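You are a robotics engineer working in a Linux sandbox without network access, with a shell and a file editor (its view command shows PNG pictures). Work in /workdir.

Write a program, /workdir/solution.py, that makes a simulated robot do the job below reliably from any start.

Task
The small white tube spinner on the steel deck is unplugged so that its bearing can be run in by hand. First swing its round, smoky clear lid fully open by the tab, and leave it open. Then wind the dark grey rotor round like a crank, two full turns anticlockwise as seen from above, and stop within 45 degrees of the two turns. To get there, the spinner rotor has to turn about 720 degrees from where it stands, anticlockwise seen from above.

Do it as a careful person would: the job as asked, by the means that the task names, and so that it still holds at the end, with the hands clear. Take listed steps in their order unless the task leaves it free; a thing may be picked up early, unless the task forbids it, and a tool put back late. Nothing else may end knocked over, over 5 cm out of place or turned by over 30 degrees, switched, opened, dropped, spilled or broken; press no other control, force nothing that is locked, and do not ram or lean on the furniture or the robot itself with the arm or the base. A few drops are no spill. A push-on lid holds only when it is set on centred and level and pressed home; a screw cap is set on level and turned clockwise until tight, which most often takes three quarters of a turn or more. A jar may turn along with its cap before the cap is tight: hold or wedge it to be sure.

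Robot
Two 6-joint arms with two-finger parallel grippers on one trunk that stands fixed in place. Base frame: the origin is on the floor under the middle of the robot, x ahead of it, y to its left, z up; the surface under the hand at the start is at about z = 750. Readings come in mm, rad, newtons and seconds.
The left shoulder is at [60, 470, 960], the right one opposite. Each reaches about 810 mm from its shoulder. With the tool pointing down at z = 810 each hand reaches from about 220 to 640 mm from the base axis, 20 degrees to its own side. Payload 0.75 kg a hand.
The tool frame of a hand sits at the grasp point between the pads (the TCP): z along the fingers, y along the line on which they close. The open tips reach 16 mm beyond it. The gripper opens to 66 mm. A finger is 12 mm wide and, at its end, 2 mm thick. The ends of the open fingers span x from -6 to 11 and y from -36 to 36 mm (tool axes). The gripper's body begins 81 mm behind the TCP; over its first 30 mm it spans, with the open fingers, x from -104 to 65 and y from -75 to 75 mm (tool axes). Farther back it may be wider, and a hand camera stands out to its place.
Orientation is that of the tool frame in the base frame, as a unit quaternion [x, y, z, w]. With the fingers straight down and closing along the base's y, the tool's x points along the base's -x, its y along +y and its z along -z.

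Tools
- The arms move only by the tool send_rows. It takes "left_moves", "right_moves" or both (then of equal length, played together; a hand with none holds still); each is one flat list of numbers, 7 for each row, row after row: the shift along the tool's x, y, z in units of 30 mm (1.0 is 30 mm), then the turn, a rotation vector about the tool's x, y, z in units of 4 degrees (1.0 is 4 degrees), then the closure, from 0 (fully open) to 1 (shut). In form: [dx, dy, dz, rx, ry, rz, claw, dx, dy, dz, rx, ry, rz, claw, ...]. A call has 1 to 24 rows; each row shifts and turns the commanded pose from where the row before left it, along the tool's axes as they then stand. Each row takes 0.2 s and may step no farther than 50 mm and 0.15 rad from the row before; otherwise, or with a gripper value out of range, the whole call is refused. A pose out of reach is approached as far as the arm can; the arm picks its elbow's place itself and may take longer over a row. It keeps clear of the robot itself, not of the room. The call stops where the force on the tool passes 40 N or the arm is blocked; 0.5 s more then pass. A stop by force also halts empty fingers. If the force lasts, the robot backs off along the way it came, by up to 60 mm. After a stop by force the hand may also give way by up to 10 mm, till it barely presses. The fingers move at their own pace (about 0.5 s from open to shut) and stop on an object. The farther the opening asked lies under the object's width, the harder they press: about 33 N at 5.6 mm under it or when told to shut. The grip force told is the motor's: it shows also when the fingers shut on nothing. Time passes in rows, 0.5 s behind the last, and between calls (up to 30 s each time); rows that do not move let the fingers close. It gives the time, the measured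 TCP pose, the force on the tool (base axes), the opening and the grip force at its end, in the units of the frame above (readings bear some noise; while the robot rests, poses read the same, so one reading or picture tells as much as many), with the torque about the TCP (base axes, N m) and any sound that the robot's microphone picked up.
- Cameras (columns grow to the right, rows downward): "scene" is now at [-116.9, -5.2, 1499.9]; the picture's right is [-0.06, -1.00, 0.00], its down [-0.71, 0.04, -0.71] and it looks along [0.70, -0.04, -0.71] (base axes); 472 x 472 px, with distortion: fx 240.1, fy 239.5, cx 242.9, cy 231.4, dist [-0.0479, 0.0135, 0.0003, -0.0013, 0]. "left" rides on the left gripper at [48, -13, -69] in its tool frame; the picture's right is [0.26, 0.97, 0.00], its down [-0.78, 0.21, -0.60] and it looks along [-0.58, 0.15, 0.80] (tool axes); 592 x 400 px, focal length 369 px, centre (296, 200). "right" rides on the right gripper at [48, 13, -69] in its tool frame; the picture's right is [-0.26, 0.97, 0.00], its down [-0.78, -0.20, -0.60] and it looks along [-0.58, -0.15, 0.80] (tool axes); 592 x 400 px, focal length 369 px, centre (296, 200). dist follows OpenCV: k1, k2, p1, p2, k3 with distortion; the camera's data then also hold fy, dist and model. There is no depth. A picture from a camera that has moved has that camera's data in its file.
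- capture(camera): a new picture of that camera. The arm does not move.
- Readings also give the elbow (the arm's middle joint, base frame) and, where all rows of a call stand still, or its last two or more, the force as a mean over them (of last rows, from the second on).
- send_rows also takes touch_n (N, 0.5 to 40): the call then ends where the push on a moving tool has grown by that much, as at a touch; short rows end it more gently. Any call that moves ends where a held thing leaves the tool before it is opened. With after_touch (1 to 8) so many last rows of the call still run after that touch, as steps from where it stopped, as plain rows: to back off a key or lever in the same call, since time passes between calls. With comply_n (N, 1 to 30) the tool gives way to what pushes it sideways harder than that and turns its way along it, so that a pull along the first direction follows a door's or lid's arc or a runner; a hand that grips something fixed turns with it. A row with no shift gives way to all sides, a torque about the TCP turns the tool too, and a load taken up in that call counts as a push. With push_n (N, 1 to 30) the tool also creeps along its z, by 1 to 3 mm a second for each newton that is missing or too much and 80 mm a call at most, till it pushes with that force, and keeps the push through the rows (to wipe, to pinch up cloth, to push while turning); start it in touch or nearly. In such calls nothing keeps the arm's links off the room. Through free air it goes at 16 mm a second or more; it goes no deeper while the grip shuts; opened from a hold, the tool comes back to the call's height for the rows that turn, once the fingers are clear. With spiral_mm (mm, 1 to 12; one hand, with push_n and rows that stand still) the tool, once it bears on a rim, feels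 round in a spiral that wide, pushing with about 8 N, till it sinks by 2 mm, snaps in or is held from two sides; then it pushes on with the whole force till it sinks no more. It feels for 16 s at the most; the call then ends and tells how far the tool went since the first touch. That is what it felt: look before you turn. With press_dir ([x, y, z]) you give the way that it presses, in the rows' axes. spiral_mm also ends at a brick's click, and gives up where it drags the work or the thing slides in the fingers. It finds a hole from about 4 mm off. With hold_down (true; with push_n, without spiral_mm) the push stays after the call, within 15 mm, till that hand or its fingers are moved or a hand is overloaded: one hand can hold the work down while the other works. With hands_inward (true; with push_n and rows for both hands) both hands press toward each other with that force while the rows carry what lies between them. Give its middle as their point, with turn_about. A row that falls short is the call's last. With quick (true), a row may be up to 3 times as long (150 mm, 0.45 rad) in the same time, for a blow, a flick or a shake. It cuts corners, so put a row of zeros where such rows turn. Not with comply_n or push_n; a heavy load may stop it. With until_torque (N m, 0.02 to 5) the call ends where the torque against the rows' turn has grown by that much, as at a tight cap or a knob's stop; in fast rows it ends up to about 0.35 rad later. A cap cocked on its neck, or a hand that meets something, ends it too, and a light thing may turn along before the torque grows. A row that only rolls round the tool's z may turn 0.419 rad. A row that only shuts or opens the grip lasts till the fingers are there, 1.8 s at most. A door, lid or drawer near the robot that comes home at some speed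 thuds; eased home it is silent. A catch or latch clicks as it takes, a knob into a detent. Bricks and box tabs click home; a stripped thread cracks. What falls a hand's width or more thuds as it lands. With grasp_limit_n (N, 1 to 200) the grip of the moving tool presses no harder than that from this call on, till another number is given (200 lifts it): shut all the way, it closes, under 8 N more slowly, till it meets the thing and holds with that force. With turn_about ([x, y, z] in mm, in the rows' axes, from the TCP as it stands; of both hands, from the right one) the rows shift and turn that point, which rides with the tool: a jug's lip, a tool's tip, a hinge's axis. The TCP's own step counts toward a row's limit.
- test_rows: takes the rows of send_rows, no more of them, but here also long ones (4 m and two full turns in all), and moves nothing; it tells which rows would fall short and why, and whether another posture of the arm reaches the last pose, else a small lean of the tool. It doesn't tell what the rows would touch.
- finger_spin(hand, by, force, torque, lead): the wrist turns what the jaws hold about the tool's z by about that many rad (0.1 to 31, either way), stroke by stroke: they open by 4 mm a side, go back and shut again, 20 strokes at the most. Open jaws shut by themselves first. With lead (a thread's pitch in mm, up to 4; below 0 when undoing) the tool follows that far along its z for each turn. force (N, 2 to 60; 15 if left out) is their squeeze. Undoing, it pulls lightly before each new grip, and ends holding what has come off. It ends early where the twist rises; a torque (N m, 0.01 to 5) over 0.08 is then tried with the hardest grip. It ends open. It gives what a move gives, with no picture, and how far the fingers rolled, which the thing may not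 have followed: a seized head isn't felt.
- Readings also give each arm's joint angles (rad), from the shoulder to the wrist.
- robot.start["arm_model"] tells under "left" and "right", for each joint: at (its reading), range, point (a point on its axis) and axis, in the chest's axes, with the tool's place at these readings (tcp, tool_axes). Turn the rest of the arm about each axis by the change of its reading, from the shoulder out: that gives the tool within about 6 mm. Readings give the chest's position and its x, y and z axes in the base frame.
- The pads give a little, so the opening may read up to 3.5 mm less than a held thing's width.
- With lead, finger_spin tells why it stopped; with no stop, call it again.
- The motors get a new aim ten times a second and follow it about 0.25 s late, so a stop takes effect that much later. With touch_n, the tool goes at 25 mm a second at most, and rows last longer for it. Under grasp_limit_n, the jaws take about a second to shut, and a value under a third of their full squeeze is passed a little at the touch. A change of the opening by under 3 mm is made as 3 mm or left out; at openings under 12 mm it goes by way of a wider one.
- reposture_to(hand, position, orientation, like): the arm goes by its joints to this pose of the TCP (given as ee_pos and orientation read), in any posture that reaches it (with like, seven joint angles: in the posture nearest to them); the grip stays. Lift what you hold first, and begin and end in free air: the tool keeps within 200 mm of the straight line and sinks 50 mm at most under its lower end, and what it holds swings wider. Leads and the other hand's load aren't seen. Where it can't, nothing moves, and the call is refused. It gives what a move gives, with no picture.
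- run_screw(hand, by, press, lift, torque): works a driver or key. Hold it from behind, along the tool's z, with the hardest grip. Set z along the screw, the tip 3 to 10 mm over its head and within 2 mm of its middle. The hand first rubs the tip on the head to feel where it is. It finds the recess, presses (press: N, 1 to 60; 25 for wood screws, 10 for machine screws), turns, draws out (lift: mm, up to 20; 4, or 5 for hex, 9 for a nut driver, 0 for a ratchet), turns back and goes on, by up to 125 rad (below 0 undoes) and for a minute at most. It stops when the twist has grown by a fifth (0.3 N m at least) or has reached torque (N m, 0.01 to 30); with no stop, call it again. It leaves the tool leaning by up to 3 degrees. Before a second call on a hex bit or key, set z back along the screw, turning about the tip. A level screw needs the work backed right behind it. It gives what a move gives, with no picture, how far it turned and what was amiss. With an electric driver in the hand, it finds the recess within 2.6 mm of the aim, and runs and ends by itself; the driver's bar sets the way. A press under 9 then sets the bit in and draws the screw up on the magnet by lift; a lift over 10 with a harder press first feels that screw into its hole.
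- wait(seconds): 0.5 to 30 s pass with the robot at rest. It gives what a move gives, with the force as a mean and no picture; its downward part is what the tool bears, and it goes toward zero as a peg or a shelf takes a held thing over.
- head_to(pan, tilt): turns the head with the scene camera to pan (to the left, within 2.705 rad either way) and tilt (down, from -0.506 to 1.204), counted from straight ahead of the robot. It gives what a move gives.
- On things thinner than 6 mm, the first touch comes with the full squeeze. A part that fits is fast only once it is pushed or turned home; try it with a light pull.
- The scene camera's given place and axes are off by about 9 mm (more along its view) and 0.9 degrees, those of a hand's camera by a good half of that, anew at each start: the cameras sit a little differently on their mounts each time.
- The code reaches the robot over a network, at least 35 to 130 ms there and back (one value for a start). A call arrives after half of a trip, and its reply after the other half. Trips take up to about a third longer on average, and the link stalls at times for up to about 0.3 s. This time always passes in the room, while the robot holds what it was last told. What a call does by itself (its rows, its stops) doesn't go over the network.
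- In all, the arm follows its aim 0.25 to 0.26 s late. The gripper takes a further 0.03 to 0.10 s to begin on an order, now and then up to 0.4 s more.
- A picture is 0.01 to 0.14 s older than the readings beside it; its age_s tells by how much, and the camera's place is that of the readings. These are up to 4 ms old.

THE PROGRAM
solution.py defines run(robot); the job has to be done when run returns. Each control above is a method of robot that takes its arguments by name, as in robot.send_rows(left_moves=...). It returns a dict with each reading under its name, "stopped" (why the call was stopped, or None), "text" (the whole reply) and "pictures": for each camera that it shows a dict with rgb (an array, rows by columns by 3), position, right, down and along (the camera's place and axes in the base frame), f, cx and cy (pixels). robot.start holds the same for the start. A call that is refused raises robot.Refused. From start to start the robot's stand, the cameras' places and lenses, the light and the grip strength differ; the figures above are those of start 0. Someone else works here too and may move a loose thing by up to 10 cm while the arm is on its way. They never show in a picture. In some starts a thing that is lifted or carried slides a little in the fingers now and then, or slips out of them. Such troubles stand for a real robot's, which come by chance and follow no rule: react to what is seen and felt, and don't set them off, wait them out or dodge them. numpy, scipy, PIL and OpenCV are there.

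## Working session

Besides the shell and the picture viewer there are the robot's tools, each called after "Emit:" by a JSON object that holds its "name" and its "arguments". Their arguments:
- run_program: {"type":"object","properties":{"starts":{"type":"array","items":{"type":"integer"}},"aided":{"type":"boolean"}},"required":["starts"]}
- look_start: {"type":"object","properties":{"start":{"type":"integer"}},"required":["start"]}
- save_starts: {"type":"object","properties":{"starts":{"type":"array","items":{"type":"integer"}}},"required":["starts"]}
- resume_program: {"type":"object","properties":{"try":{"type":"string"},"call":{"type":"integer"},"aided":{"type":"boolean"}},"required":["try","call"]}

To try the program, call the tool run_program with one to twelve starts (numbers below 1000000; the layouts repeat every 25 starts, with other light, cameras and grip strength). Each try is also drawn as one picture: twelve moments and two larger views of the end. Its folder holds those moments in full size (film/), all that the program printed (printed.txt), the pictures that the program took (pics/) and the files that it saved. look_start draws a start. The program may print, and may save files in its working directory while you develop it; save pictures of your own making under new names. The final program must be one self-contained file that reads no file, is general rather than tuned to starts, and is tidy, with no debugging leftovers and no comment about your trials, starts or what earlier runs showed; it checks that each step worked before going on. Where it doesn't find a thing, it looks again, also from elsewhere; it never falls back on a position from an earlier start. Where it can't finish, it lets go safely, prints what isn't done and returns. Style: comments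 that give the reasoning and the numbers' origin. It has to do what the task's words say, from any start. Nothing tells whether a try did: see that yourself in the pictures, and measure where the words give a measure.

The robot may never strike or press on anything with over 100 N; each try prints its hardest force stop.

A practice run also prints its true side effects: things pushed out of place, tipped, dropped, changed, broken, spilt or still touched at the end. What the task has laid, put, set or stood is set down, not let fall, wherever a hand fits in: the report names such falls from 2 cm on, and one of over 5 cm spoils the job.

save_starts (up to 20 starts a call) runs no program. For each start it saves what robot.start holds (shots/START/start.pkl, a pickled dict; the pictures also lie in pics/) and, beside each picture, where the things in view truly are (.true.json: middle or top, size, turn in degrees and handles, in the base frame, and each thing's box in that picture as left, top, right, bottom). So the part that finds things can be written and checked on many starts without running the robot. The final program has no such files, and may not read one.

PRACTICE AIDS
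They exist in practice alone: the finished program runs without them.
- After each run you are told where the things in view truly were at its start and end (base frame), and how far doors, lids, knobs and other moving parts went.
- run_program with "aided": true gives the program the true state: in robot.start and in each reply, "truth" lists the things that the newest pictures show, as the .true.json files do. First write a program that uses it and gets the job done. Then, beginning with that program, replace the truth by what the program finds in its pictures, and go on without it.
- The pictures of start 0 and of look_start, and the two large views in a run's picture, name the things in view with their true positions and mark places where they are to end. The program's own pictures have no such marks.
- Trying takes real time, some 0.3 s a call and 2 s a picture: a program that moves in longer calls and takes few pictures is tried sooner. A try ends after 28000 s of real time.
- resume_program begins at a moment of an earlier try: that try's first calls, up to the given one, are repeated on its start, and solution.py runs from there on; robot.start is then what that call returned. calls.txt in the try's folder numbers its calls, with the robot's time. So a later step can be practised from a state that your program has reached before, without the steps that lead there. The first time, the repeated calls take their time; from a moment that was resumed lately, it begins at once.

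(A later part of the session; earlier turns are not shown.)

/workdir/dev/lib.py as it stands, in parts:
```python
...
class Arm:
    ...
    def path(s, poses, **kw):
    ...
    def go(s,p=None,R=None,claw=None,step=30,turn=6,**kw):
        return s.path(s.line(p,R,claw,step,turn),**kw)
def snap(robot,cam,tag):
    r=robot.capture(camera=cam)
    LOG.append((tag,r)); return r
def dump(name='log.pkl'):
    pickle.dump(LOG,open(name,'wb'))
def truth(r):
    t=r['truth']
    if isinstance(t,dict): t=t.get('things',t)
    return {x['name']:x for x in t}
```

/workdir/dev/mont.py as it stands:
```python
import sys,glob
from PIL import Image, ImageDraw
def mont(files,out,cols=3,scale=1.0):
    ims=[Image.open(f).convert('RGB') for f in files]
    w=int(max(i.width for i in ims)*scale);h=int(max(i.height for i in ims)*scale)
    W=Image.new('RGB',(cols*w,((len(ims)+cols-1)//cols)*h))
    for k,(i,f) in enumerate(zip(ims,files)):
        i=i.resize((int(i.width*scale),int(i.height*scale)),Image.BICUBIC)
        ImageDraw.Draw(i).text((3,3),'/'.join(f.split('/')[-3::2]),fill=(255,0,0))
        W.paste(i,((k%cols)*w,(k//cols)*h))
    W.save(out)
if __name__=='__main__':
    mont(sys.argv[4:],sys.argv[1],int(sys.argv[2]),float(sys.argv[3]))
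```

View /workdir/z.png

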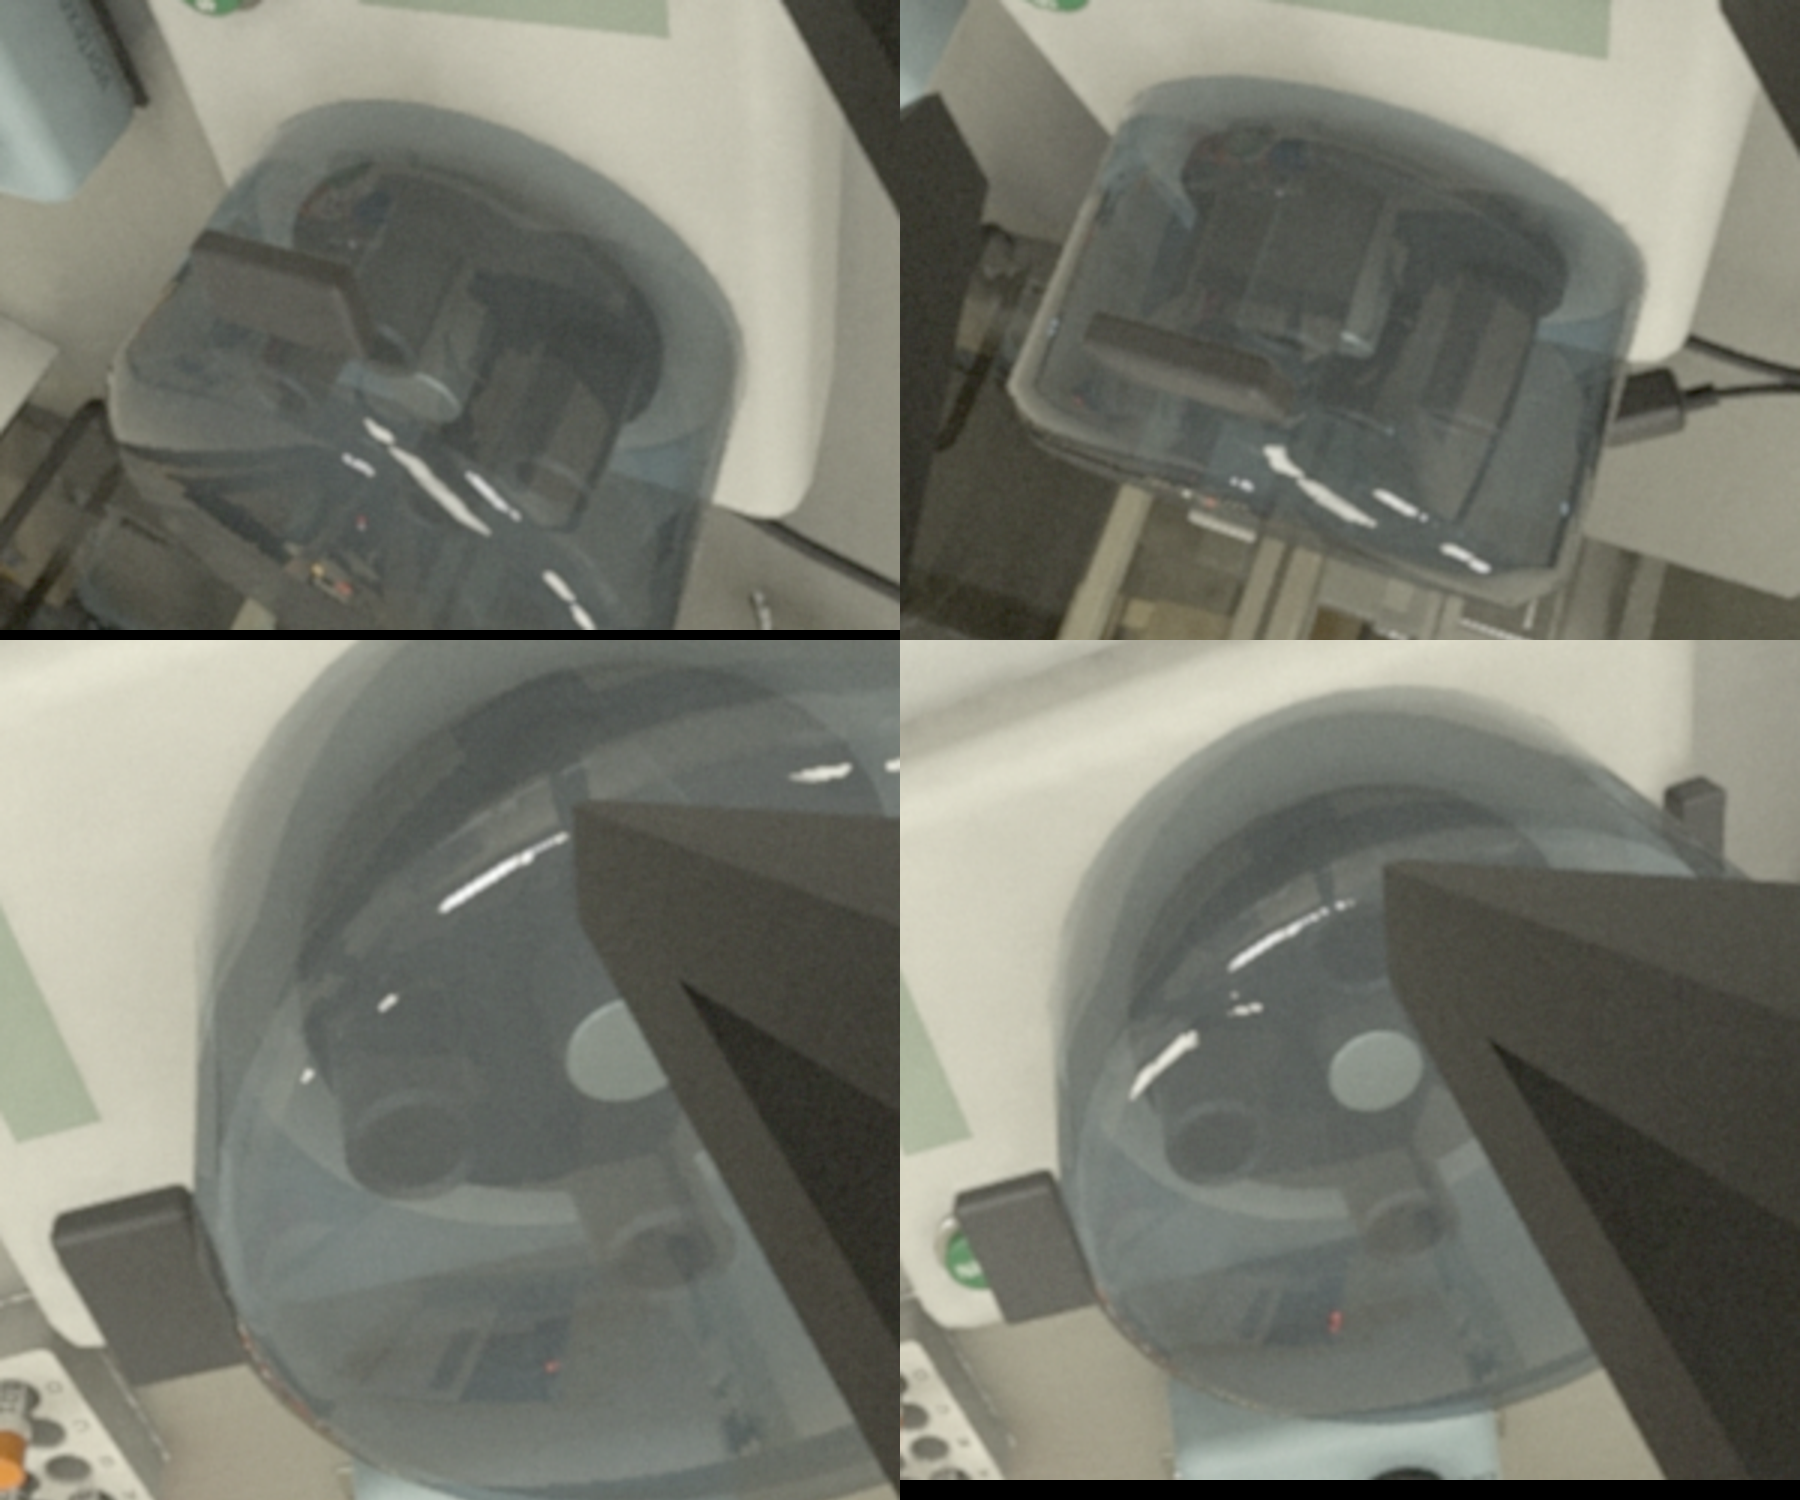

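```bash
cd /workdir; cat > dev/kin.py <<'EOF'
import numpy as np, pickle
from scipy.spatial.transform import Rotation as Rot
from scipy.optimize import least_squares
D=pickle.load(open('/workdir/shots/0/start.pkl','rb')); M=D['arm_model']; CH=np.array([0,0,960.])
def rot(axis, deg):
    a=np.array(axis,float); return Rot.from_rotvec(a/np.linalg.norm(a)*np.radians(deg)).as_matrix()
def fk(side,q,pts=False):
    m=M[side]; R=np.eye(3); t=np.zeros(3); P=[]
    for i in range(7):
        a=np.array(m['axis'][i]); p=np.array(m['point'][i]); P.append(R@p+t+CH)
        if i==2: continue
        Ri=Rot.from_rotvec(a*(q[i]-m['at'][i])).as_matrix()
        t=R@(p-Ri@p)+t; R=R@Ri
    out=(R@np.array(m['tcp'])+t+CH, R@np.array(m['tool_axes']).T)
    return out+(P,) if pts else out
def ik(side,p,R,q0=None):
    m=M[side]; idx=[0,1,3,4,5,6]; q0=np.array(m['at'] if q0 is None else q0,float)
    lo=np.array(m['range'])[idx,0];hi=np.array(m['range'])[idx,1]
    def f(x):
        q=np.zeros(7);q[idx]=x;a,A=fk(side,q)
        return np.r_[a-p,200*Rot.from_matrix(A@R.T).as_rotvec()]
    s=least_squares(f,np.clip(q0[idx],lo+1e-3,hi-1e-3),bounds=(lo,hi)); q=np.zeros(7);q[idx]=s.x
    return q,np.linalg.norm(s.fun)
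def track(side,poses,q=None):
    out=[]
    for p,R in poses:
        q,e=ik(side,p,R,q); out.append((q,e))
    return out
def interp(A,B,n):
    rv=Rot.from_matrix(B[1]@A[1].T).as_rotvec()
    return [(A[0]+(B[0]-A[0])*k/n, Rot.from_rotvec(rv*k/n).as_matrix()@A[1]) for k in range(1,n+1)]
if __name__=='__main__':
    np.set_printoptions(precision=2,suppress=True)
    for s in ['left','right']:
        p,R,P=fk(s,M[s]['at'],True); print(p,[np.linalg.norm(P[3]-P[1]),np.linalg.norm(P[5]-P[3]),np.linalg.norm(p-P[5])])
    for C in [(500,0),(450,50),(450,100)]:
        C=np.array([*C,812.]); H=C+[0,68,4]
        for sgn in (1,-1):
            R0=rot([0,0,1],-12)@np.array([[0,-sgn,0],[0,0,-sgn],[1,0,0]],float).T
            assert np.linalg.det(R0)>0
            p0=C+[-8,-76,60]
            start=fk('left',M['left']['at'])
            poses=interp(start,(p0-60*R0[:,2],R0),12)+[(H+rot([-1,0,0],a)@(p0-H),rot([-1,0,0],a)@R0) for a in range(0,106,15)]
            print(C,sgn)
            for q,e in track('left',poses)[3::2]: print('  ',q,round(e,1))
EOF
python3 dev/kin.py
```

```text
[ 309.6  173.3 1063.9] [np.float64(305.8165953639533), np.float64(300.0215158951104), np.float64(199.7174504143289)]
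[ 278.3  -82.2 1063.8] [np.float64(305.89861065392233), np.float64(299.918738994415), np.float64(199.71304414083727)]
[500.   0. 812.] 1
   [ 0.97  0.09  0.    1.76 -0.19  0.77  1.43] 0.0
   [ 1.05  0.2   0.    1.85 -0.8   0.44  2.22] 0.0
   [ 1.12  0.4   0.    1.76 -1.45  0.54  3.05] 16.5
   [ 1.18  0.69  0.    1.37 -1.37  0.79  3.05] 63.8
   [ 1.24  1.22  0.    0.57 -1.41  1.16  3.05] 84.5
   [ 1.12  1.22  0.    0.4  -1.28  1.03  3.05] 96.0
   [ 1.05  1.22  0.    0.06 -1.02  1.2   3.05] 157.9
   [ 0.88  1.15  0.    0.03 -0.7   1.19  3.05] 240.2
   [0.55 1.22 0.   0.03 0.06 0.85 3.05] 316.5
[500.   0. 812.] -1
   [ 1.14  0.39  0.    1.33 -0.58  1.46  0.76] 0.0
   [ 1.22  0.54  0.    1.32 -0.88  1.36  0.73] 0.0
   [ 1.26  0.7   0.    1.31 -1.21  1.27  0.73] 0.0
   [ 1.26  0.87  0.    1.28 -1.56  1.2   0.75] 0.0
   [ 1.22  1.04  0.    1.2  -1.94  1.15  0.76] 0.0
   [ 1.12  1.04  0.    1.1  -2.01  1.07  0.96] 0.0
   [ 1.07  0.83  0.    1.42 -2.13  1.19  1.61] 0.0
   [ 1.01  0.7   0.    1.69 -2.18  1.33  2.27] 0.0
   [ 0.94  0.69  0.    1.88 -2.17  1.45  2.94] 0.0
[450.  50. 812.] 1
   [ 0.98  0.02  0.    1.85 -0.2   0.75  1.45] 0.0
   [ 1.07  0.1   0.    1.99 -0.88  0.44  2.33] 0.0
   [ 1.16  0.28  0.    1.92 -1.42  0.56  3.05] 25.6
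   [ 1.21  0.51  0.    1.63 -1.33  0.78  3.05] 80.4
   [ 1.32  1.22  0.    0.6  -1.4   1.39  3.05] 119.1
   [ 1.19  1.22  0.    0.39 -1.3   1.28  3.05] 130.1
   [ 1.13  1.22  0.    0.03 -1.13  1.45  3.05] 191.7
   [ 0.97  1.1   0.    0.03 -0.87  1.51  3.05] 277.2
   [ 0.58  1.05  0.    0.03 -0.17  1.41  3.05] 359.4
[450.  50. 812.] -1
   [ 1.16  0.32  0.    1.45 -0.58  1.44  0.79] 0.0
   [ 1.26  0.44  0.    1.5  -0.89  1.34  0.81] 0.0
   [ 1.31  0.57  0.    1.55 -1.22  1.27  0.85] 0.0
   [ 1.32  0.72  0.    1.58 -1.58  1.25  0.91] 0.0
   [ 1.29  0.89  0.    1.57 -1.96  1.27  0.94] 0.0
   [ 1.17  0.86  0.    1.51 -2.07  1.2   1.17] 0.0
   [ 1.12  0.67  0.    1.76 -2.14  1.32  1.76] 0.0
   [ 1.05  0.57  0.    2.   -2.17  1.45  2.4 ] 0.0
   [ 0.97  0.58  0.    2.16 -2.14  1.55  3.05] 3.2
[450. 100. 812.] 1
   [ 0.95 -0.03  0.    1.91 -0.19  0.74  1.42] 0.0
   [ 1.04  0.03  0.    2.08 -0.89  0.4   2.32] 0.0
   [ 1.11  0.19  0.    2.03 -1.44  0.52  3.05] 30.0
   [ 1.16  0.38  0.    1.8  -1.33  0.71  3.05] 88.5
   [ 1.22  0.7   0.    1.39 -1.28  1.03  3.05] 141.6
   [ 1.03  0.59  0.    1.39 -1.14  0.75  3.05] 154.7
   [ 1.06  0.59  0.    1.96  0.93 -1.35  1.87] 0.0
   [ 0.97  0.49  0.    2.17  0.9  -1.48  2.5 ] 0.0
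   [ 0.89  0.5   0.    2.29  0.96 -1.54  3.05] 18.6
[450. 100. 812.] -1
   [ 1.15  0.27  0.    1.53 -0.59  1.41  0.8 ] 0.0
   [ 1.24  0.37  0.    1.62 -0.9   1.3   0.83] 0.0
   [ 1.29  0.49  0.    1.71 -1.25  1.23  0.92] 0.0
   [ 1.3   0.63  0.    1.77 -1.63  1.23  1.02] 0.0
   [ 1.26  0.79  0.    1.8  -2.03  1.31  1.08] 0.0
   [ 1.12  0.76  0.    1.74 -2.15  1.25  1.3 ] 0.0
   [ 1.06  0.59  0.    1.96 -2.21  1.35  1.87] 0.0
   [ 0.97  0.49  0.    2.17 -2.24  1.48  2.5 ] 0.0
   [ 0.89  0.5   0.    2.29 -2.19  1.54  3.05] 18.6
```

```bash
cd /workdir; ls runs/003_start2/film; python3 -c "
from PIL import Image
import numpy as np,glob
fs=sorted(glob.glob('runs/003_start2/film/*'))
print([Image.open(f).size for f in fs])
def z(f,box,s,g=0.55):
    im=Image.open(f).convert('RGB').crop(box); im=im.resize((im.width*s,im.height*s),Image.BICUBIC)
    a=(np.asarray(im)/255.)**g*255
    return Image.fromarray(a.astype('uint8'))
W=Image.new('RGB',(1800,1200))
W.paste(z('runs/003_start2/pics/024_scene.png',(190,180,370,300),5),(0,0))
W.paste(z('runs/003_start2/pics/003_scene.png',(150,100,330,220),5),(900,0))
W.paste(z('shots/5/pics/000_scene.png',(60,60,240,180),5),(0,600))
W.paste(z('shots/22/pics/000_scene.png',(80,160,260,280),5),(900,600))
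W.save('z.png')
"
```

```text
00_0s.png
01_0s.png
02_3s.png
03_3s.png
04_11s.png
05_11s.png
06_18s.png
07_18s.png
08_21s.png
09_21s.png
10_21s.png
11_21s.png
[(640, 400), (640, 400), (640, 400), (640, 400), (640, 400), (640, 400), (640, 400), (640, 400), (640, 400), (640, 400), (640, 400), (640, 400)]
```

View /workdir/z.png

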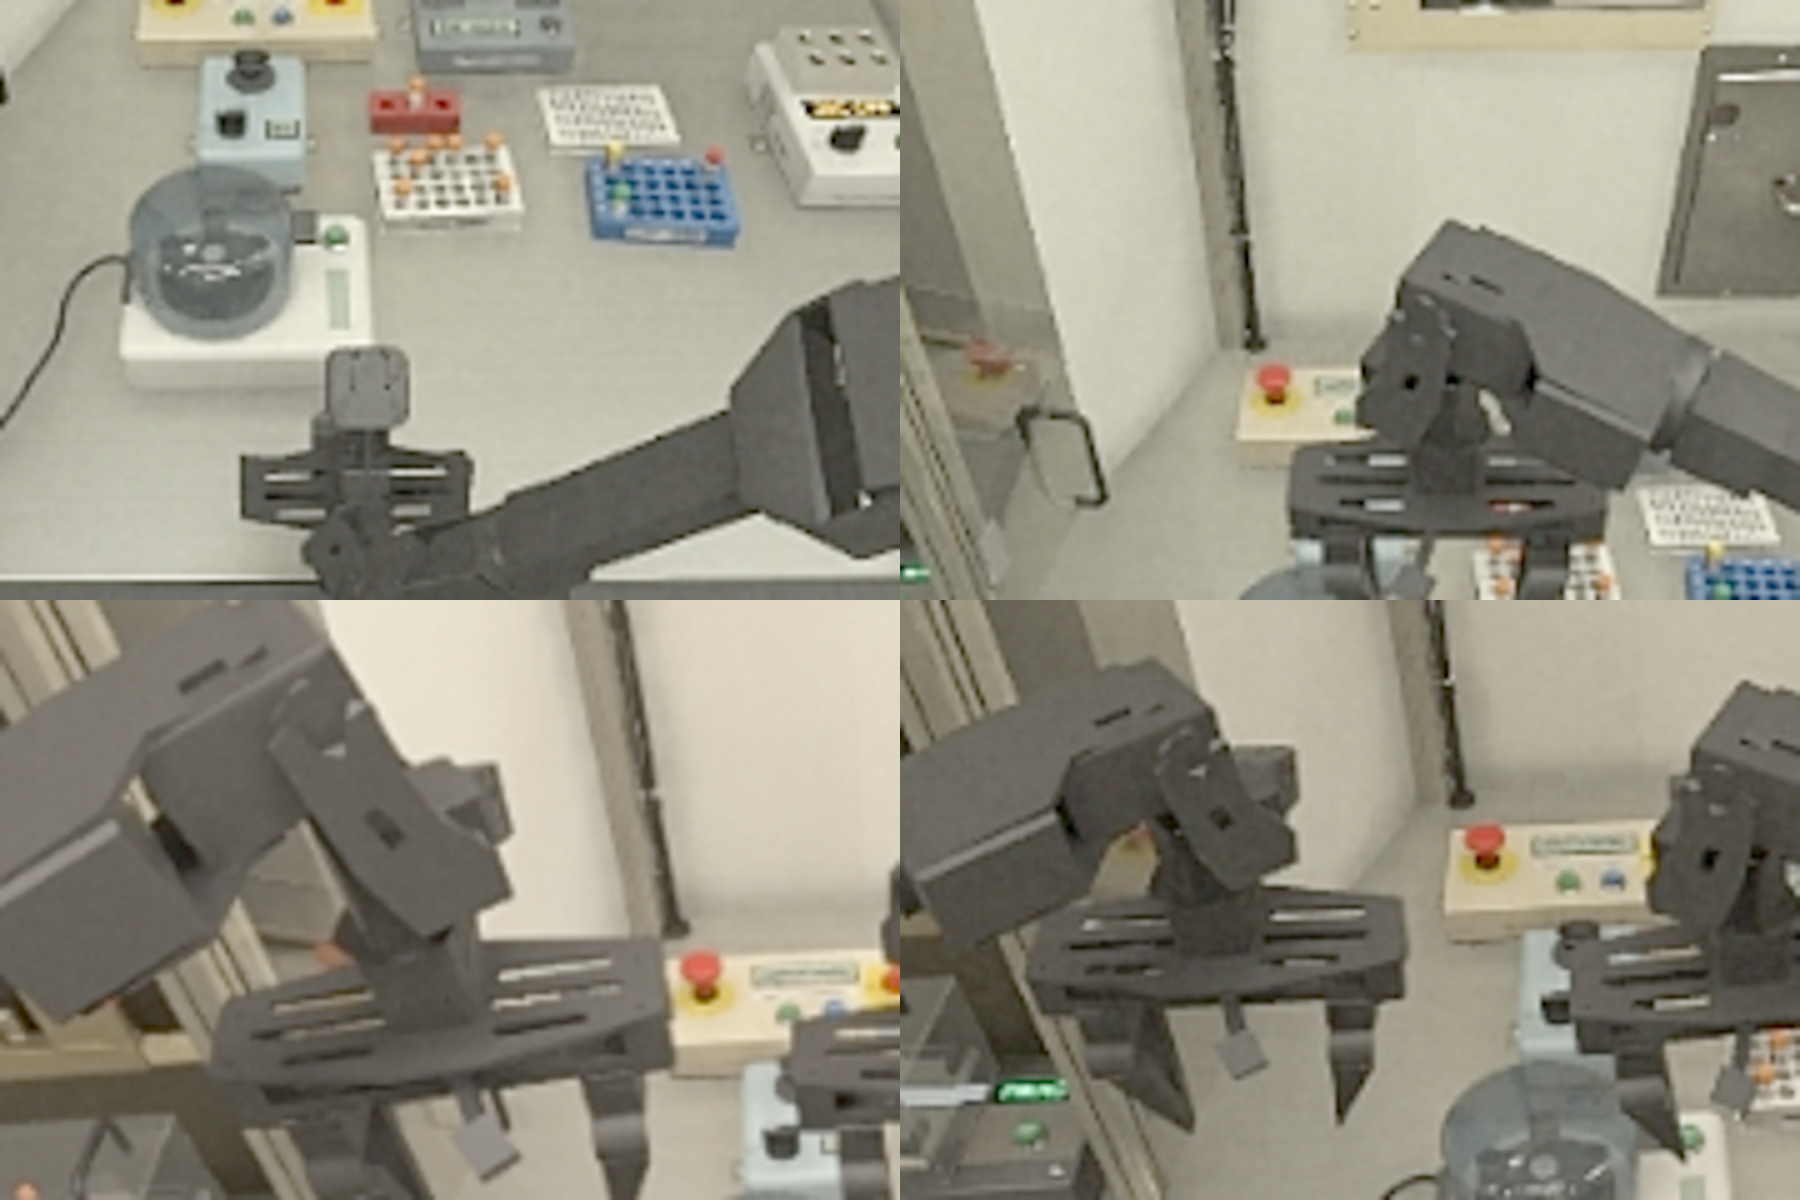

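```bash
cd /workdir; cat > dev/k2.py <<'EOF'
from kin import *
np.set_printoptions(precision=2,suppress=True)
DOWN = np.array([[-1.,0,0],[0,1,0],[0,0,-1]])
for C in [(500,0),(450,50),(450,100)]:
    C=np.array([*C,812.]); H=C+[0,68,4]
    R0=rot([0,0,1],-10)@np.array([[0,-1,0],[0,0,-1],[1,0,0]],float).T
    p0=C+[-6,-76,60]
    start=fk('left',M['left']['at'])
    mid=(np.array([330,150,1060.]),rot([0,0,1],90)@DOWN)
    poses=interp(start,mid,6)+interp(mid,(p0-60*R0[:,2],R0),12)+[(H+rot([-1,0,0],a)@(p0-H),rot([-1,0,0],a)@R0) for a in range(0,106,15)]
    print(C, mid[1][:,0])
    for q,e in track('left',poses)[1::2]: print('  ',q,round(e,1))
EOF
cd dev; python3 k2.py
```

```text
[500.   0. 812.] [-0. -1.  0.]
   [0.87 0.14 0.   1.39 0.   1.62 1.39] 0.0
   [0.87 0.17 0.   1.35 0.   1.63 1.92] 0.0
   [0.87 0.2  0.   1.31 0.   1.63 2.44] 0.0
   [ 0.98  0.22  0.    1.41 -0.21  1.34  2.56] 0.0
   [ 1.08  0.28  0.    1.5  -0.48  1.09  2.76] 0.0
   [ 1.15  0.39  0.    1.54 -0.83  0.94  3.05] 3.3
   [ 1.17  0.58  0.    1.36 -0.99  0.95  3.05] 40.2
   [ 1.21  0.9   0.    0.98 -1.18  1.1   3.05] 69.9
   [ 1.24  1.22  0.    0.57 -1.41  1.17  3.05] 81.2
   [ 1.12  1.22  0.    0.39 -1.28  1.05  3.05] 93.5
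   [ 1.05  1.22  0.    0.05 -1.01  1.21  3.05] 153.9
   [ 0.88  1.15  0.    0.03 -0.69  1.2   3.05] 235.8
   [0.54 1.22 0.   0.03 0.07 0.87 3.05] 311.7
[450.  50. 812.] [-0. -1.  0.]
   [0.87 0.14 0.   1.39 0.   1.62 1.39] 0.0
   [0.87 0.17 0.   1.35 0.   1.63 1.92] 0.0
   [0.87 0.2  0.   1.31 0.   1.63 2.44] 0.0
   [ 0.98  0.18  0.    1.47 -0.21  1.33  2.56] 0.0
   [ 1.09  0.2   0.    1.61 -0.49  1.07  2.8 ] 0.0
   [ 1.17  0.29  0.    1.67 -0.81  0.93  3.05] 11.2
   [ 1.19  0.44  0.    1.56 -0.96  0.93  3.05] 53.1
   [ 1.23  0.65  0.    1.35 -1.13  1.03  3.05] 91.7
   [ 1.31  1.22  0.    0.6  -1.4   1.4   3.05] 114.3
   [ 1.19  1.22  0.    0.39 -1.3   1.3   3.05] 126.2
   [ 1.12  1.22  0.    0.03 -1.12  1.46  3.05] 187.2
   [ 0.96  1.1   0.    0.03 -0.86  1.52  3.05] 272.5
   [ 0.57  1.05  0.    0.03 -0.15  1.42  3.05] 354.0
[450. 100. 812.] [-0. -1.  0.]
   [0.87 0.14 0.   1.39 0.   1.62 1.39] 0.0
   [0.87 0.17 0.   1.35 0.   1.63 1.92] 0.0
   [0.87 0.2  0.   1.31 0.   1.63 2.44] 0.0
   [ 0.97  0.16  0.    1.5  -0.21  1.32  2.55] 0.0
   [ 1.07  0.16  0.    1.67 -0.49  1.05  2.79] 0.0
   [ 1.14  0.22  0.    1.77 -0.82  0.89  3.05] 12.3
   [ 1.15  0.33  0.    1.71 -0.97  0.86  3.05] 57.1
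   [ 1.17  0.49  0.    1.58 -1.11  0.91  3.05] 100.8
   [ 1.24  0.77  0.    1.3  -1.29  1.12  3.05] 139.9
   [ 1.05  0.63  0.    1.32 -1.15  0.83  3.05] 153.6
   [ 1.07  0.58  0.    1.94  0.97 -1.33  1.85] 0.0
   [ 0.97  0.48  0.    2.17  0.92 -1.44  2.48] 0.0
   [ 0.88  0.48  0.    2.3   0.95 -1.5   3.05] 16.5
```

```bash
cd /workdir; cat > dev/e2.py <<'EOF'
def aim(az, lean, roll=0):
    # fingers lean from straight down toward the azimuth az; camera on the underside (roll 0) or on top (180)
    return rot([0,0,1],az)@rot([0,1,0],-lean)@DOWN@rot([0,0,1],roll)
def run(robot):
    T=truth(robot.start); C=np.array(T['spinner rotor']['pivot']); H=C+[0,68,4]
    a=Arm(robot,'right'); l=Arm(robot,'left')
    a.go([300,-260,1060],aim(45,0))
    l.go([300,240,1070],DOWN)
    robot.head_to(pan=0,tilt=0.87)
    snap(robot,'scene','s0')
    a.go(C+[-60,-140,170],aim(50,5)); snap(robot,'right','a')
    a.go(C+[-20,-200,170],aim(70,5)); snap(robot,'right','b')
    l.go(R=rot([0,0,1],-90)@DOWN); l.go(R=rot([0,0,1],-179)@DOWN)
    R0=rot([0,0,1],-10)@np.array([[0,-1,0],[0,0,-1],[1,0,0]],float).T
    p0=C+[-4,-76,60]
    l.go(p0-110*R0[:,2]+[0,30,50],R0); snap(robot,'left','l0'); snap(robot,'scene','s1')
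    l.go(p0-60*R0[:,2],R0,claw=0.3); snap(robot,'left','l1'); snap(robot,'right','l1')
    l.go(p0,step=10,touch_n=15); snap(robot,'left','l2'); snap(robot,'right','l2'); print(l.last['text'])
    l.go(claw=1); snap(robot,'left','l3'); snap(robot,'right','l3')
    for s in range(0,105,15):
        l.path([(H+rot([-1,0,0],s+k)@(p0-H),rot([-1,0,0],s+k)@R0,1) for k in (3,6,9,12,15)])
        r=snap(robot,'right',f'sw{s+15}'); print('lid',truth(r)['spinner lid']['now'])
        if l.last['stopped']: break
    print(l.last['text'])
    snap(robot,'left','l4'); snap(robot,'scene','s2')
    l.go(claw=0.3)
    l.go(l.p-60*l.R[:,2],step=15); snap(robot,'left','l5')
    l.go(l.p+[-20,80,80])
    r=snap(robot,'scene','s3'); print('lid',truth(r)['spinner lid']['now'])
    a.go(C+[-40,-80,140],aim(55,15)); snap(robot,'right','c')
    a.go(C+[-40,-60,100],aim(55,30)); snap(robot,'right','d')
    a.go(C+[-10,-40,90],aim(55,40)); snap(robot,'right','e')
    a.go(claw=1); snap(robot,'right','f')
    dump()
EOF
cat dev/lib.py dev/e2.py > solution.py
```

```text
(no output)
```

Emit:
{"name": "run_program", "arguments": {"starts": [2], "aided": true}}

```text
start 2: the program ran to its end; ended at 48 s after 51 calls; force stops 0; side effects: none; picture: runs/004_start2/film.png
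truly, at the start (base frame, mm): spinner lid middle [450.0, 47.0, 861.0], turned to -0.0 degrees (shut 0.0, open 105.0); spinner rotor middle [450.0, 50.0, 825.0], turned to 0.0 degrees (shut 0.0, open 360.0); spin button middle [490.0, -48.0, 819.0], slid to -0.0 (shut 0.0, open 3.0); tube spinner middle [450.0, 25.0, 781.0], turned -90.0 degrees; tube cap middle [566.0, -112.0, 797.0], turned -112.0 degrees; tube spinner plug middle [390.0, 300.0, 769.0], turned -84.0 degrees; tube spinner cord middle [400.0, 210.0, 764.0]; sample tube middle [566.0, -112.0, 775.0], turned -112.0 degrees; tube cap middle [570.0, -201.0, 797.0], turned -75.0 degrees; tube cap middle [603.0, -128.0, 797.0], turned -90.0 degrees; tube cap middle [620.0, -109.0, 797.0], turned -88.0 degrees; vortexer mode dial middle [632.0, 42.0, 817.0], turned to 0.0 degrees (shut 0.0, open 90.0); sample tube middle [570.0, -201.0, 775.0], turned -75.0 degrees; sample tube middle [603.0, -128.0, 775.0], turned -90.0 degrees; tube cap middle [621.0, -145.0, 797.0], turned -101.0 degrees; tube cap middle [622.0, -163.0, 797.0], turned -64.0 degrees
truly, at the end (base frame, mm): spinner lid middle [454.0, 183.0, 879.0], turned to 98.6 degrees (shut 0.0, open 105.0); spinner rotor middle [451.0, 60.0, 825.0], turned to -0.2 degrees (shut 0.0, open 360.0); tube spinner middle [451.0, 35.0, 781.0], turned -91.0 degrees; vortexer mode dial middle [632.0, 42.0, 817.0], turned to 0.0 degrees (shut 0.0, open 90.0); tube spinner plug middle [390.0, 300.0, 769.0], turned -84.0 degrees; tube spinner cord middle [401.0, 214.0, 764.0]; tube rack middle [595.0, -155.0, 763.0], turned -87.0 degrees; tube cap middle [570.0, -201.0, 797.0], turned -75.0 degrees; vortexer cup middle [705.0, 25.0, 824.0], slid to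 -0.0 (shut 0.0, open 3.0); sample tube middle [570.0, -201.0, 775.0], turned -75.0 degrees; tube cap middle [624.0, -199.0, 797.0], turned -77.0 degrees; mixer platform hood middle [536.0, 531.0, 872.0], turned to -0.0 degrees (shut 0.0, open 140.0); mixer platform middle [558.0, 550.0, 822.0], slid to 0.0 (shut -5.0, open 5.0); store button middle [818.0, 35.0, 799.0], slid to -0.0 (shut 0.0, open 3.0); fetch button middle [818.0, -5.0, 799.0], slid to -0.0 (shut 0.0, open 3.0); belt pulley middle [690.0, 539.0, 1042.0], turned to 0.0 degrees (shut 0.0, open 360.0)
truly, parts that move: spinner lid turns from 0 (shut) to 105 (open) degrees: -0 at the start, -0 to 98.6 on the way, 98.6 at the end; spinner rotor turns from 0 (shut) to 360 (open) degrees: 0 at the start, -0.2 to 0 on the way, -0.2 at the end; spin button slides from 0 (shut) to 3 (open) mm: -0 at the start, -0 to -0 on the way, -0 at the end; vortexer mode dial turns from 0 (shut) to 90 (open) degrees: 0 at the start, 0 to 0 on the way, 0 at the end; mixer start button slides from 0 (shut) to 3 (open) mm: -0 at the start, -0 to -0 on the way, -0 at the end; vortexer cup slides from 0 (shut) to 3 (open) mm: -0 at the start, -0 to -0 on the way, -0 at the end; mixer platform hood turns from 0 (shut) to 140 (open) degrees: -0 at the start, -0 to -0 on the way, -0 at the end; mixer platform slides from -5 (shut) to 5 (open) mm: 0 at the start, 0 to 0 on the way, 0 at the end
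, -0.791] []
lid 68.1
t=36.4 cmd [446. 174. 960.] err [ 0.3 -4.1  7.8] rot [ 0.1 -1.  -0.4] F [-1.6, -7.2, 4.3] T [0.19, 0.34, -0.07] gap 6.5 33.1 q [1.005, 0.531, 0.0, 2.082, -2.162, 1.468, -0.443] []
lid 83.7
t=38.0 cmd [446.  209.4 940.6] err [ 2.2 -1.7 12.1] rot [-0.5 -1.   0.5] F [-2.8, -0.4, 11.2] T [0.18, 0.4, -0.33] gap 6.8 33.7 q [0.958, 0.539, 0.0, 2.159, -2.152, 1.513, -0.101] []
lid 98.5
t: 38.0
left_ee_pos: [448.2, 207.7, 952.7]
left_orientation: [0.63, 0.105, 0.765, 0.084]
left_wrist_force: [-2.8, -0.4, 11.2]
left_torque: [0.18, 0.4, -0.33]
left_finger_gap: 6.8
left_grasp_force: 33.7
left_joint angles: [0.958, 0.539, 0.0, 2.159, -2.152, 1.513, -0.101]
left_elbow: [177.9, 301.9, 1187.1]
right_ee_pos: [428.8, -149.7, 975.7]
right_orientation: [-0.573, 0.819, 0.029, 0.029]
right_wrist_force: [6.6, 4.2, -0.7]
right_torque: [-0.03, 0.0, -0.02]
right_finger_gap: 66.0
right_grasp_force: 0.0
right_joint angles: [0.693, 0.426, 0.0, 1.257, 0.052, 1.398, -0.534]
right_elbow: [196.9, -356.1, 1208.9]
left joints allow a turn about the tool's z of: [2.967, -3.142]
chest position: [-0.2, 0.1, 960.2]
chest axes: [[1.0, 0.0, 0.0003], [0.0, 1.0, -0.0001], [-0.0003, 0.0001, 1.0]]
head pan, tilt: [0.0, 0.869]
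t=40.0 cmd [446.  209.4 940.6] err [ 2.  -1.2 12.2] rot [-0.7 -1.   0.6] F [0.3, 1.2, 2.9] T [0.06, 0.45, -0.21] gap 45.6 0.1 q [0.958, 0.539, 0.0, 2.159, -2.152, 1.515, -0.096] []
t=41.6 cmd [386.9 206.7 930.5] err [ 4.3 -0.9  6.7] rot [-0.6 -0.2  0.4] F [3.6, -2.7, 6.1] T [0.02, 0.42, -0.2] gap 45.6 0.1 q [1.115, 0.545, 0.0, 2.258, -2.005, 1.604, -0.035] []
t=43.0 cmd [ 366.9  286.7 1010.5] err [ 1.8 -2.3 -3.2] rot [0.4 0.1 0.3] F [3.5, -10.4, -11.7] T [-0.04, -0.29, 0.22] gap 45.6 0.1 q [1.051, 0.147, 0.0, 2.574, -2.066, 1.539, -0.117] []
lid 98.6
t=44.7 cmd [410. -30. 952.] err [-1.3 -4.   4.9] rot [ 0.   0.4 -0.1] F [-12.3, -16.1, -2.6] T [-0.24, 0.29, 0.02] gap 66.0 0.0 q [0.888, 0.559, 0.0, 1.122, 0.026, 1.204, -0.077] []
t=45.9 cmd [410. -10. 912.] err [  0.9  -2.1 -13.2] rot [-1.4  1.5 -0. ] F [13.8, 16.7, -2.5] T [-0.24, 0.1, 0.01] gap 66.0 0.2 q [0.906, 0.539, 0.0, 1.414, 0.047, 0.703, -0.08] []
t=47.0 cmd [440.  10. 902.] err [-0.7  0.7 10.8] rot [ 0.2 -0.2  0. ] F [1.6, 4.1, 5.8] T [-0.29, 0.12, 0.03] gap 66.0 0.1 q [0.888, 0.552, 0.0, 1.428, 0.103, 0.463, -0.147] []
t=48.2 cmd [440.  10. 902.] err [-0.4 -0.4  7.2] rot [ 0.4  0.2 -0.2] F [-6.8, -8.4, 1.2] T [0.22, -0.08, -0.03] gap 0.0 24.9 q [0.885, 0.555, 0.0, 1.433, 0.119, 0.454, -0.157] []
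```

```bash
cd /workdir; grep -E '^(t=|lid|STOP|.*reach)' runs/004_start2/printed.txt | cut -c1-200; ls runs/004_start2/pics/*.png | xargs -n1 basename | tr '\n' ' '; python3 dev/mont.py z.png 3 1 $(ls runs/004_start2/pics/*.png | sed -n '4,15p'); python3 dev/mont.py z2.png 3 1 $(ls runs/004_start2/pics/*.png | sed -n '16,30p')
```

```text
t=2.2 cmd [ 300. -260. 1060.] err [-0.6  2.7 -3.4] rot [ 0.   0.5 -0.1] F [9.3, 8.9, 5.8] T [-0.23, 0.28, 0.0] gap 66.0 0.0 q [0.723, -0.126, 0.0, 1.724, 0.007, 1.548, -0.063] []
t=3.5 cmd [ 300.  240. 1070.] err [ 0.9 -2.9 -4.2] rot [ 1.   1.  -0.1] F [11.3, -11.6, 6.9] T [0.3, 0.23, 0.0] gap 66.0 0.2 q [0.768, -0.063, 0.0, 1.627, 0.002, 1.604, 0.766] []
t=6.8 cmd [390. -90. 982.] err [-2.9 -1.9  4.9] rot [ 0.4  0.4 -0. ] F [-13.0, -14.1, -4.6] T [0.16, -0.04, 0.06] gap 66.0 0.1 q [0.853, 0.445, 0.0, 1.189, 0.01, 1.419, -0.019] []
t=8.3 cmd [ 430. -150.  982.] err [ -0.8   1.5 -10.7] rot [-0.6  1.2 -0.1] F [17.1, 14.2, 3.9] T [-0.22, 0.16, -0.01] gap 66.0 0.1 q [0.696, 0.438, 0.0, 1.251, 0.051, 1.4, -0.532] []
t=12.1 cmd [ 300.  240. 1070.] err [ 1.1 -1.8 -5.6] rot [0.4 0.6 0.4] F [7.3, -7.7, 2.7] T [0.3, 0.18, 0.05] gap 66.0 0.0 q [0.764, -0.073, 0.0, 1.644, 0.002, 1.587, -0.799] []
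t=15.8 cmd [ 300.  240. 1070.] err [ 1.6 -1.4 -5.3] rot [0.3 0.6 0.3] F [7.3, -6.9, 2.2] T [-0.04, 0.07, 0.03] gap 66.0 0.0 q [0.763, -0.075, 0.0, 1.644, 0.003, 1.585, -2.358] []
t=20.9 cmd [337.7  23.1 922. ] err [ 1.7 -1.5  4.3] rot [-0.6  0.   0.2] F [0.0, 1.0, 4.9] T [0.0, 0.47, -0.17] gap 66.0 0.1 q [1.375, 0.67, 0.0, 1.787, -1.861, 1.344, -2.213] []
t=22.2 cmd [386.9 -15.6 872. ] err [ 0.5 -0.3  3. ] rot [ 0.  -0.2  0.3] F [-5.7, 14.5, 7.2] T [-0.09, -0.21, 0.36] gap 45.9 0.1 q [1.29, 0.901, 0.0, 1.518, -1.922, 1.281, -2.243] []
t=25.3 cmd [446. -26. 872.] err [-1.7 -0.4  3.4] rot [0.1 0.1 0.1] F [-11.5, 18.5, 8.6] T [0.01, 0.1, 0.32] gap 45.9 0.1 q [1.185, 0.967, 0.0, 1.363, -1.977, 1.175, -2.304] []
t=26.4 cmd [446. -26. 872.] err [-1.5 -1.3  1.8] rot [ 0.4  0.  -0. ] F [-10.1, 16.7, 7.8] T [0.08, -0.21, 0.38] gap 6.2 33.3 q [1.185, 0.97, 0.0, 1.36, -1.977, 1.171, -2.309] []
t=28.1 cmd [446.   -6.6 907.4] err [ -2.9  -4.5 -17.9] rot [ 2.7  0.6 -0.7] F [7.1, -19.4, -11.1] T [0.27, 0.23, -0.24] gap 6.5 33.3 q [1.173, 0.904, 0.0, 1.463, -2.028, 1.197, -2.039] []
lid 7.4
t=29.8 cmd [446.   21.3 936.5] err [ -3.1  -6.7 -11.9] rot [ 1.6  0.4 -0.7] F [4.8, -18.2, -7.9] T [0.11, 0.17, -0.06] gap 6.5 32.5 q [1.155, 0.794, 0.0, 1.59, -2.066, 1.244, -1.735] []
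lid 23.1
t=31.4 cmd [446.   55.8 957.4] err [-3.6 -8.3 -6.8] rot [ 1.6  0.2 -0.7] F [4.0, -16.0, -5.6] T [0.15, 0.17, 0.05] gap 6.5 33.2 q [1.131, 0.695, 0.0, 1.723, -2.1, 1.293, -1.433] []
lid 38.3
t=33.0 cmd [446.   94.5 968.7] err [-4.2 -9.5 -1.9] rot [ 1.4 -0.4 -0.8] F [0.3, -15.1, -3.7] T [0.18, 0.19, 0.26] gap 6.5 32.6 q [1.1, 0.614, 0.0, 1.855, -2.133, 1.353, -1.119] []
lid 53.1
t=34.7 cmd [446.  134.8 969.6] err [-3.3 -8.7  3.7] rot [ 0.9 -0.6 -1. ] F [-1.5, -11.9, 0.3] T [0.24, 0.38, 0.03] gap 6.8 33.3 q [1.058, 0.553, 0.0, 1.979, -2.154, 1.407, -0.791] []
lid 68.1
t=36.4 cmd [446. 174. 960.] err [ 0.3 -4.1  7.8] rot [ 0.1 -1.  -0.4] F [-1.6, -7.2, 4.3] T [0.19, 0.34, -0.07] gap 6.5 33.1 q [1.005, 0.531, 0.0, 2.082, -2.162, 1.468, -0.443] []
lid 83.7
t=38.0 cmd [446.  209.4 940.6] err [ 2.2 -1.7 12.1] rot [-0.5 -1.   0.5] F [-2.8, -0.4, 11.2] T [0.18, 0.4, -0.33] gap 6.8 33.7 q [0.958, 0.539, 0.0, 2.159, -2.152, 1.513, -0.101] []
lid 98.5
t=40.0 cmd [446.  209.4 940.6] err [ 2.  -1.2 12.2] rot [-0.7 -1.   0.6] F [0.3, 1.2, 2.9] T [0.06, 0.45, -0.21] gap 45.6 0.1 q [0.958, 0.539, 0.0, 2.159, -2.152, 1.515, -0.096] []
t=41.6 cmd [386.9 206.7 930.5] err [ 4.3 -0.9  6.7] rot [-0.6 -0.2  0.4] F [3.6, -2.7, 6.1] T [0.02, 0.42, -0.2] gap 45.6 0.1 q [1.115, 0.545, 0.0, 2.258, -2.005, 1.604, -0.035] []
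t=43.0 cmd [ 366.9  286.7 1010.5] err [ 1.8 -2.3 -3.2] rot [0.4 0.1 0.3] F [3.5, -10.4, -11.7] T [-0.04, -0.29, 0.22] gap 45.6 0.1 q [1.051, 0.147, 0.0, 2.574, -2.066, 1.539, -0.117] []
lid 98.6
t=44.7 cmd [410. -30. 952.] err [-1.3 -4.   4.9] rot [ 0.   0.4 -0.1] F [-12.3, -16.1, -2.6] T [-0.24, 0.29, 0.02] gap 66.0 0.0 q [0.888, 0.559, 0.0, 1.122, 0.026, 1.204, -0.077] []
t=45.9 cmd [410. -10. 912.] err [  0.9  -2.1 -13.2] rot [-1.4  1.5 -0. ] F [13.8, 16.7, -2.5] T [-0.24, 0.1, 0.01] gap 66.0 0.2 q [0.906, 0.539, 0.0, 1.414, 0.047, 0.703, -0.08] []
t=47.0 cmd [440.  10. 902.] err [-0.7  0.7 10.8] rot [ 0.2 -0.2  0. ] F [1.6, 4.1, 5.8] T [-0.29, 0.12, 0.03] gap 66.0 0.1 q [0.888, 0.552, 0.0, 1.428, 0.103, 0.463, -0.147] []
t=48.2 cmd [440.  10. 902.] err [-0.4 -0.4  7.2] rot [ 0.4  0.2 -0.2] F [-6.8, -8.4, 1.2] T [0.22, -0.08, -0.03] gap 0.0 24.9 q [0.885, 0.555, 0.0, 1.433, 0.119, 0.454, -0.157] []
000_left.png 000_right.png 000_scene.png 004_scene.png 006_right.png 008_right.png 014_left.png 015_scene.png 017_left.png 018_right.png 020_left.png 021_right.png 024_left.png 025_right.png 027_right.png 029_right.png 031_right.png 034_right.png 036_right.png 038_right.png 041_right.png 042_left.png 043_scene.png 046_left.png 048_scene.png 050_right.png 052_right.png 054_right.png 057_right.png 
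```

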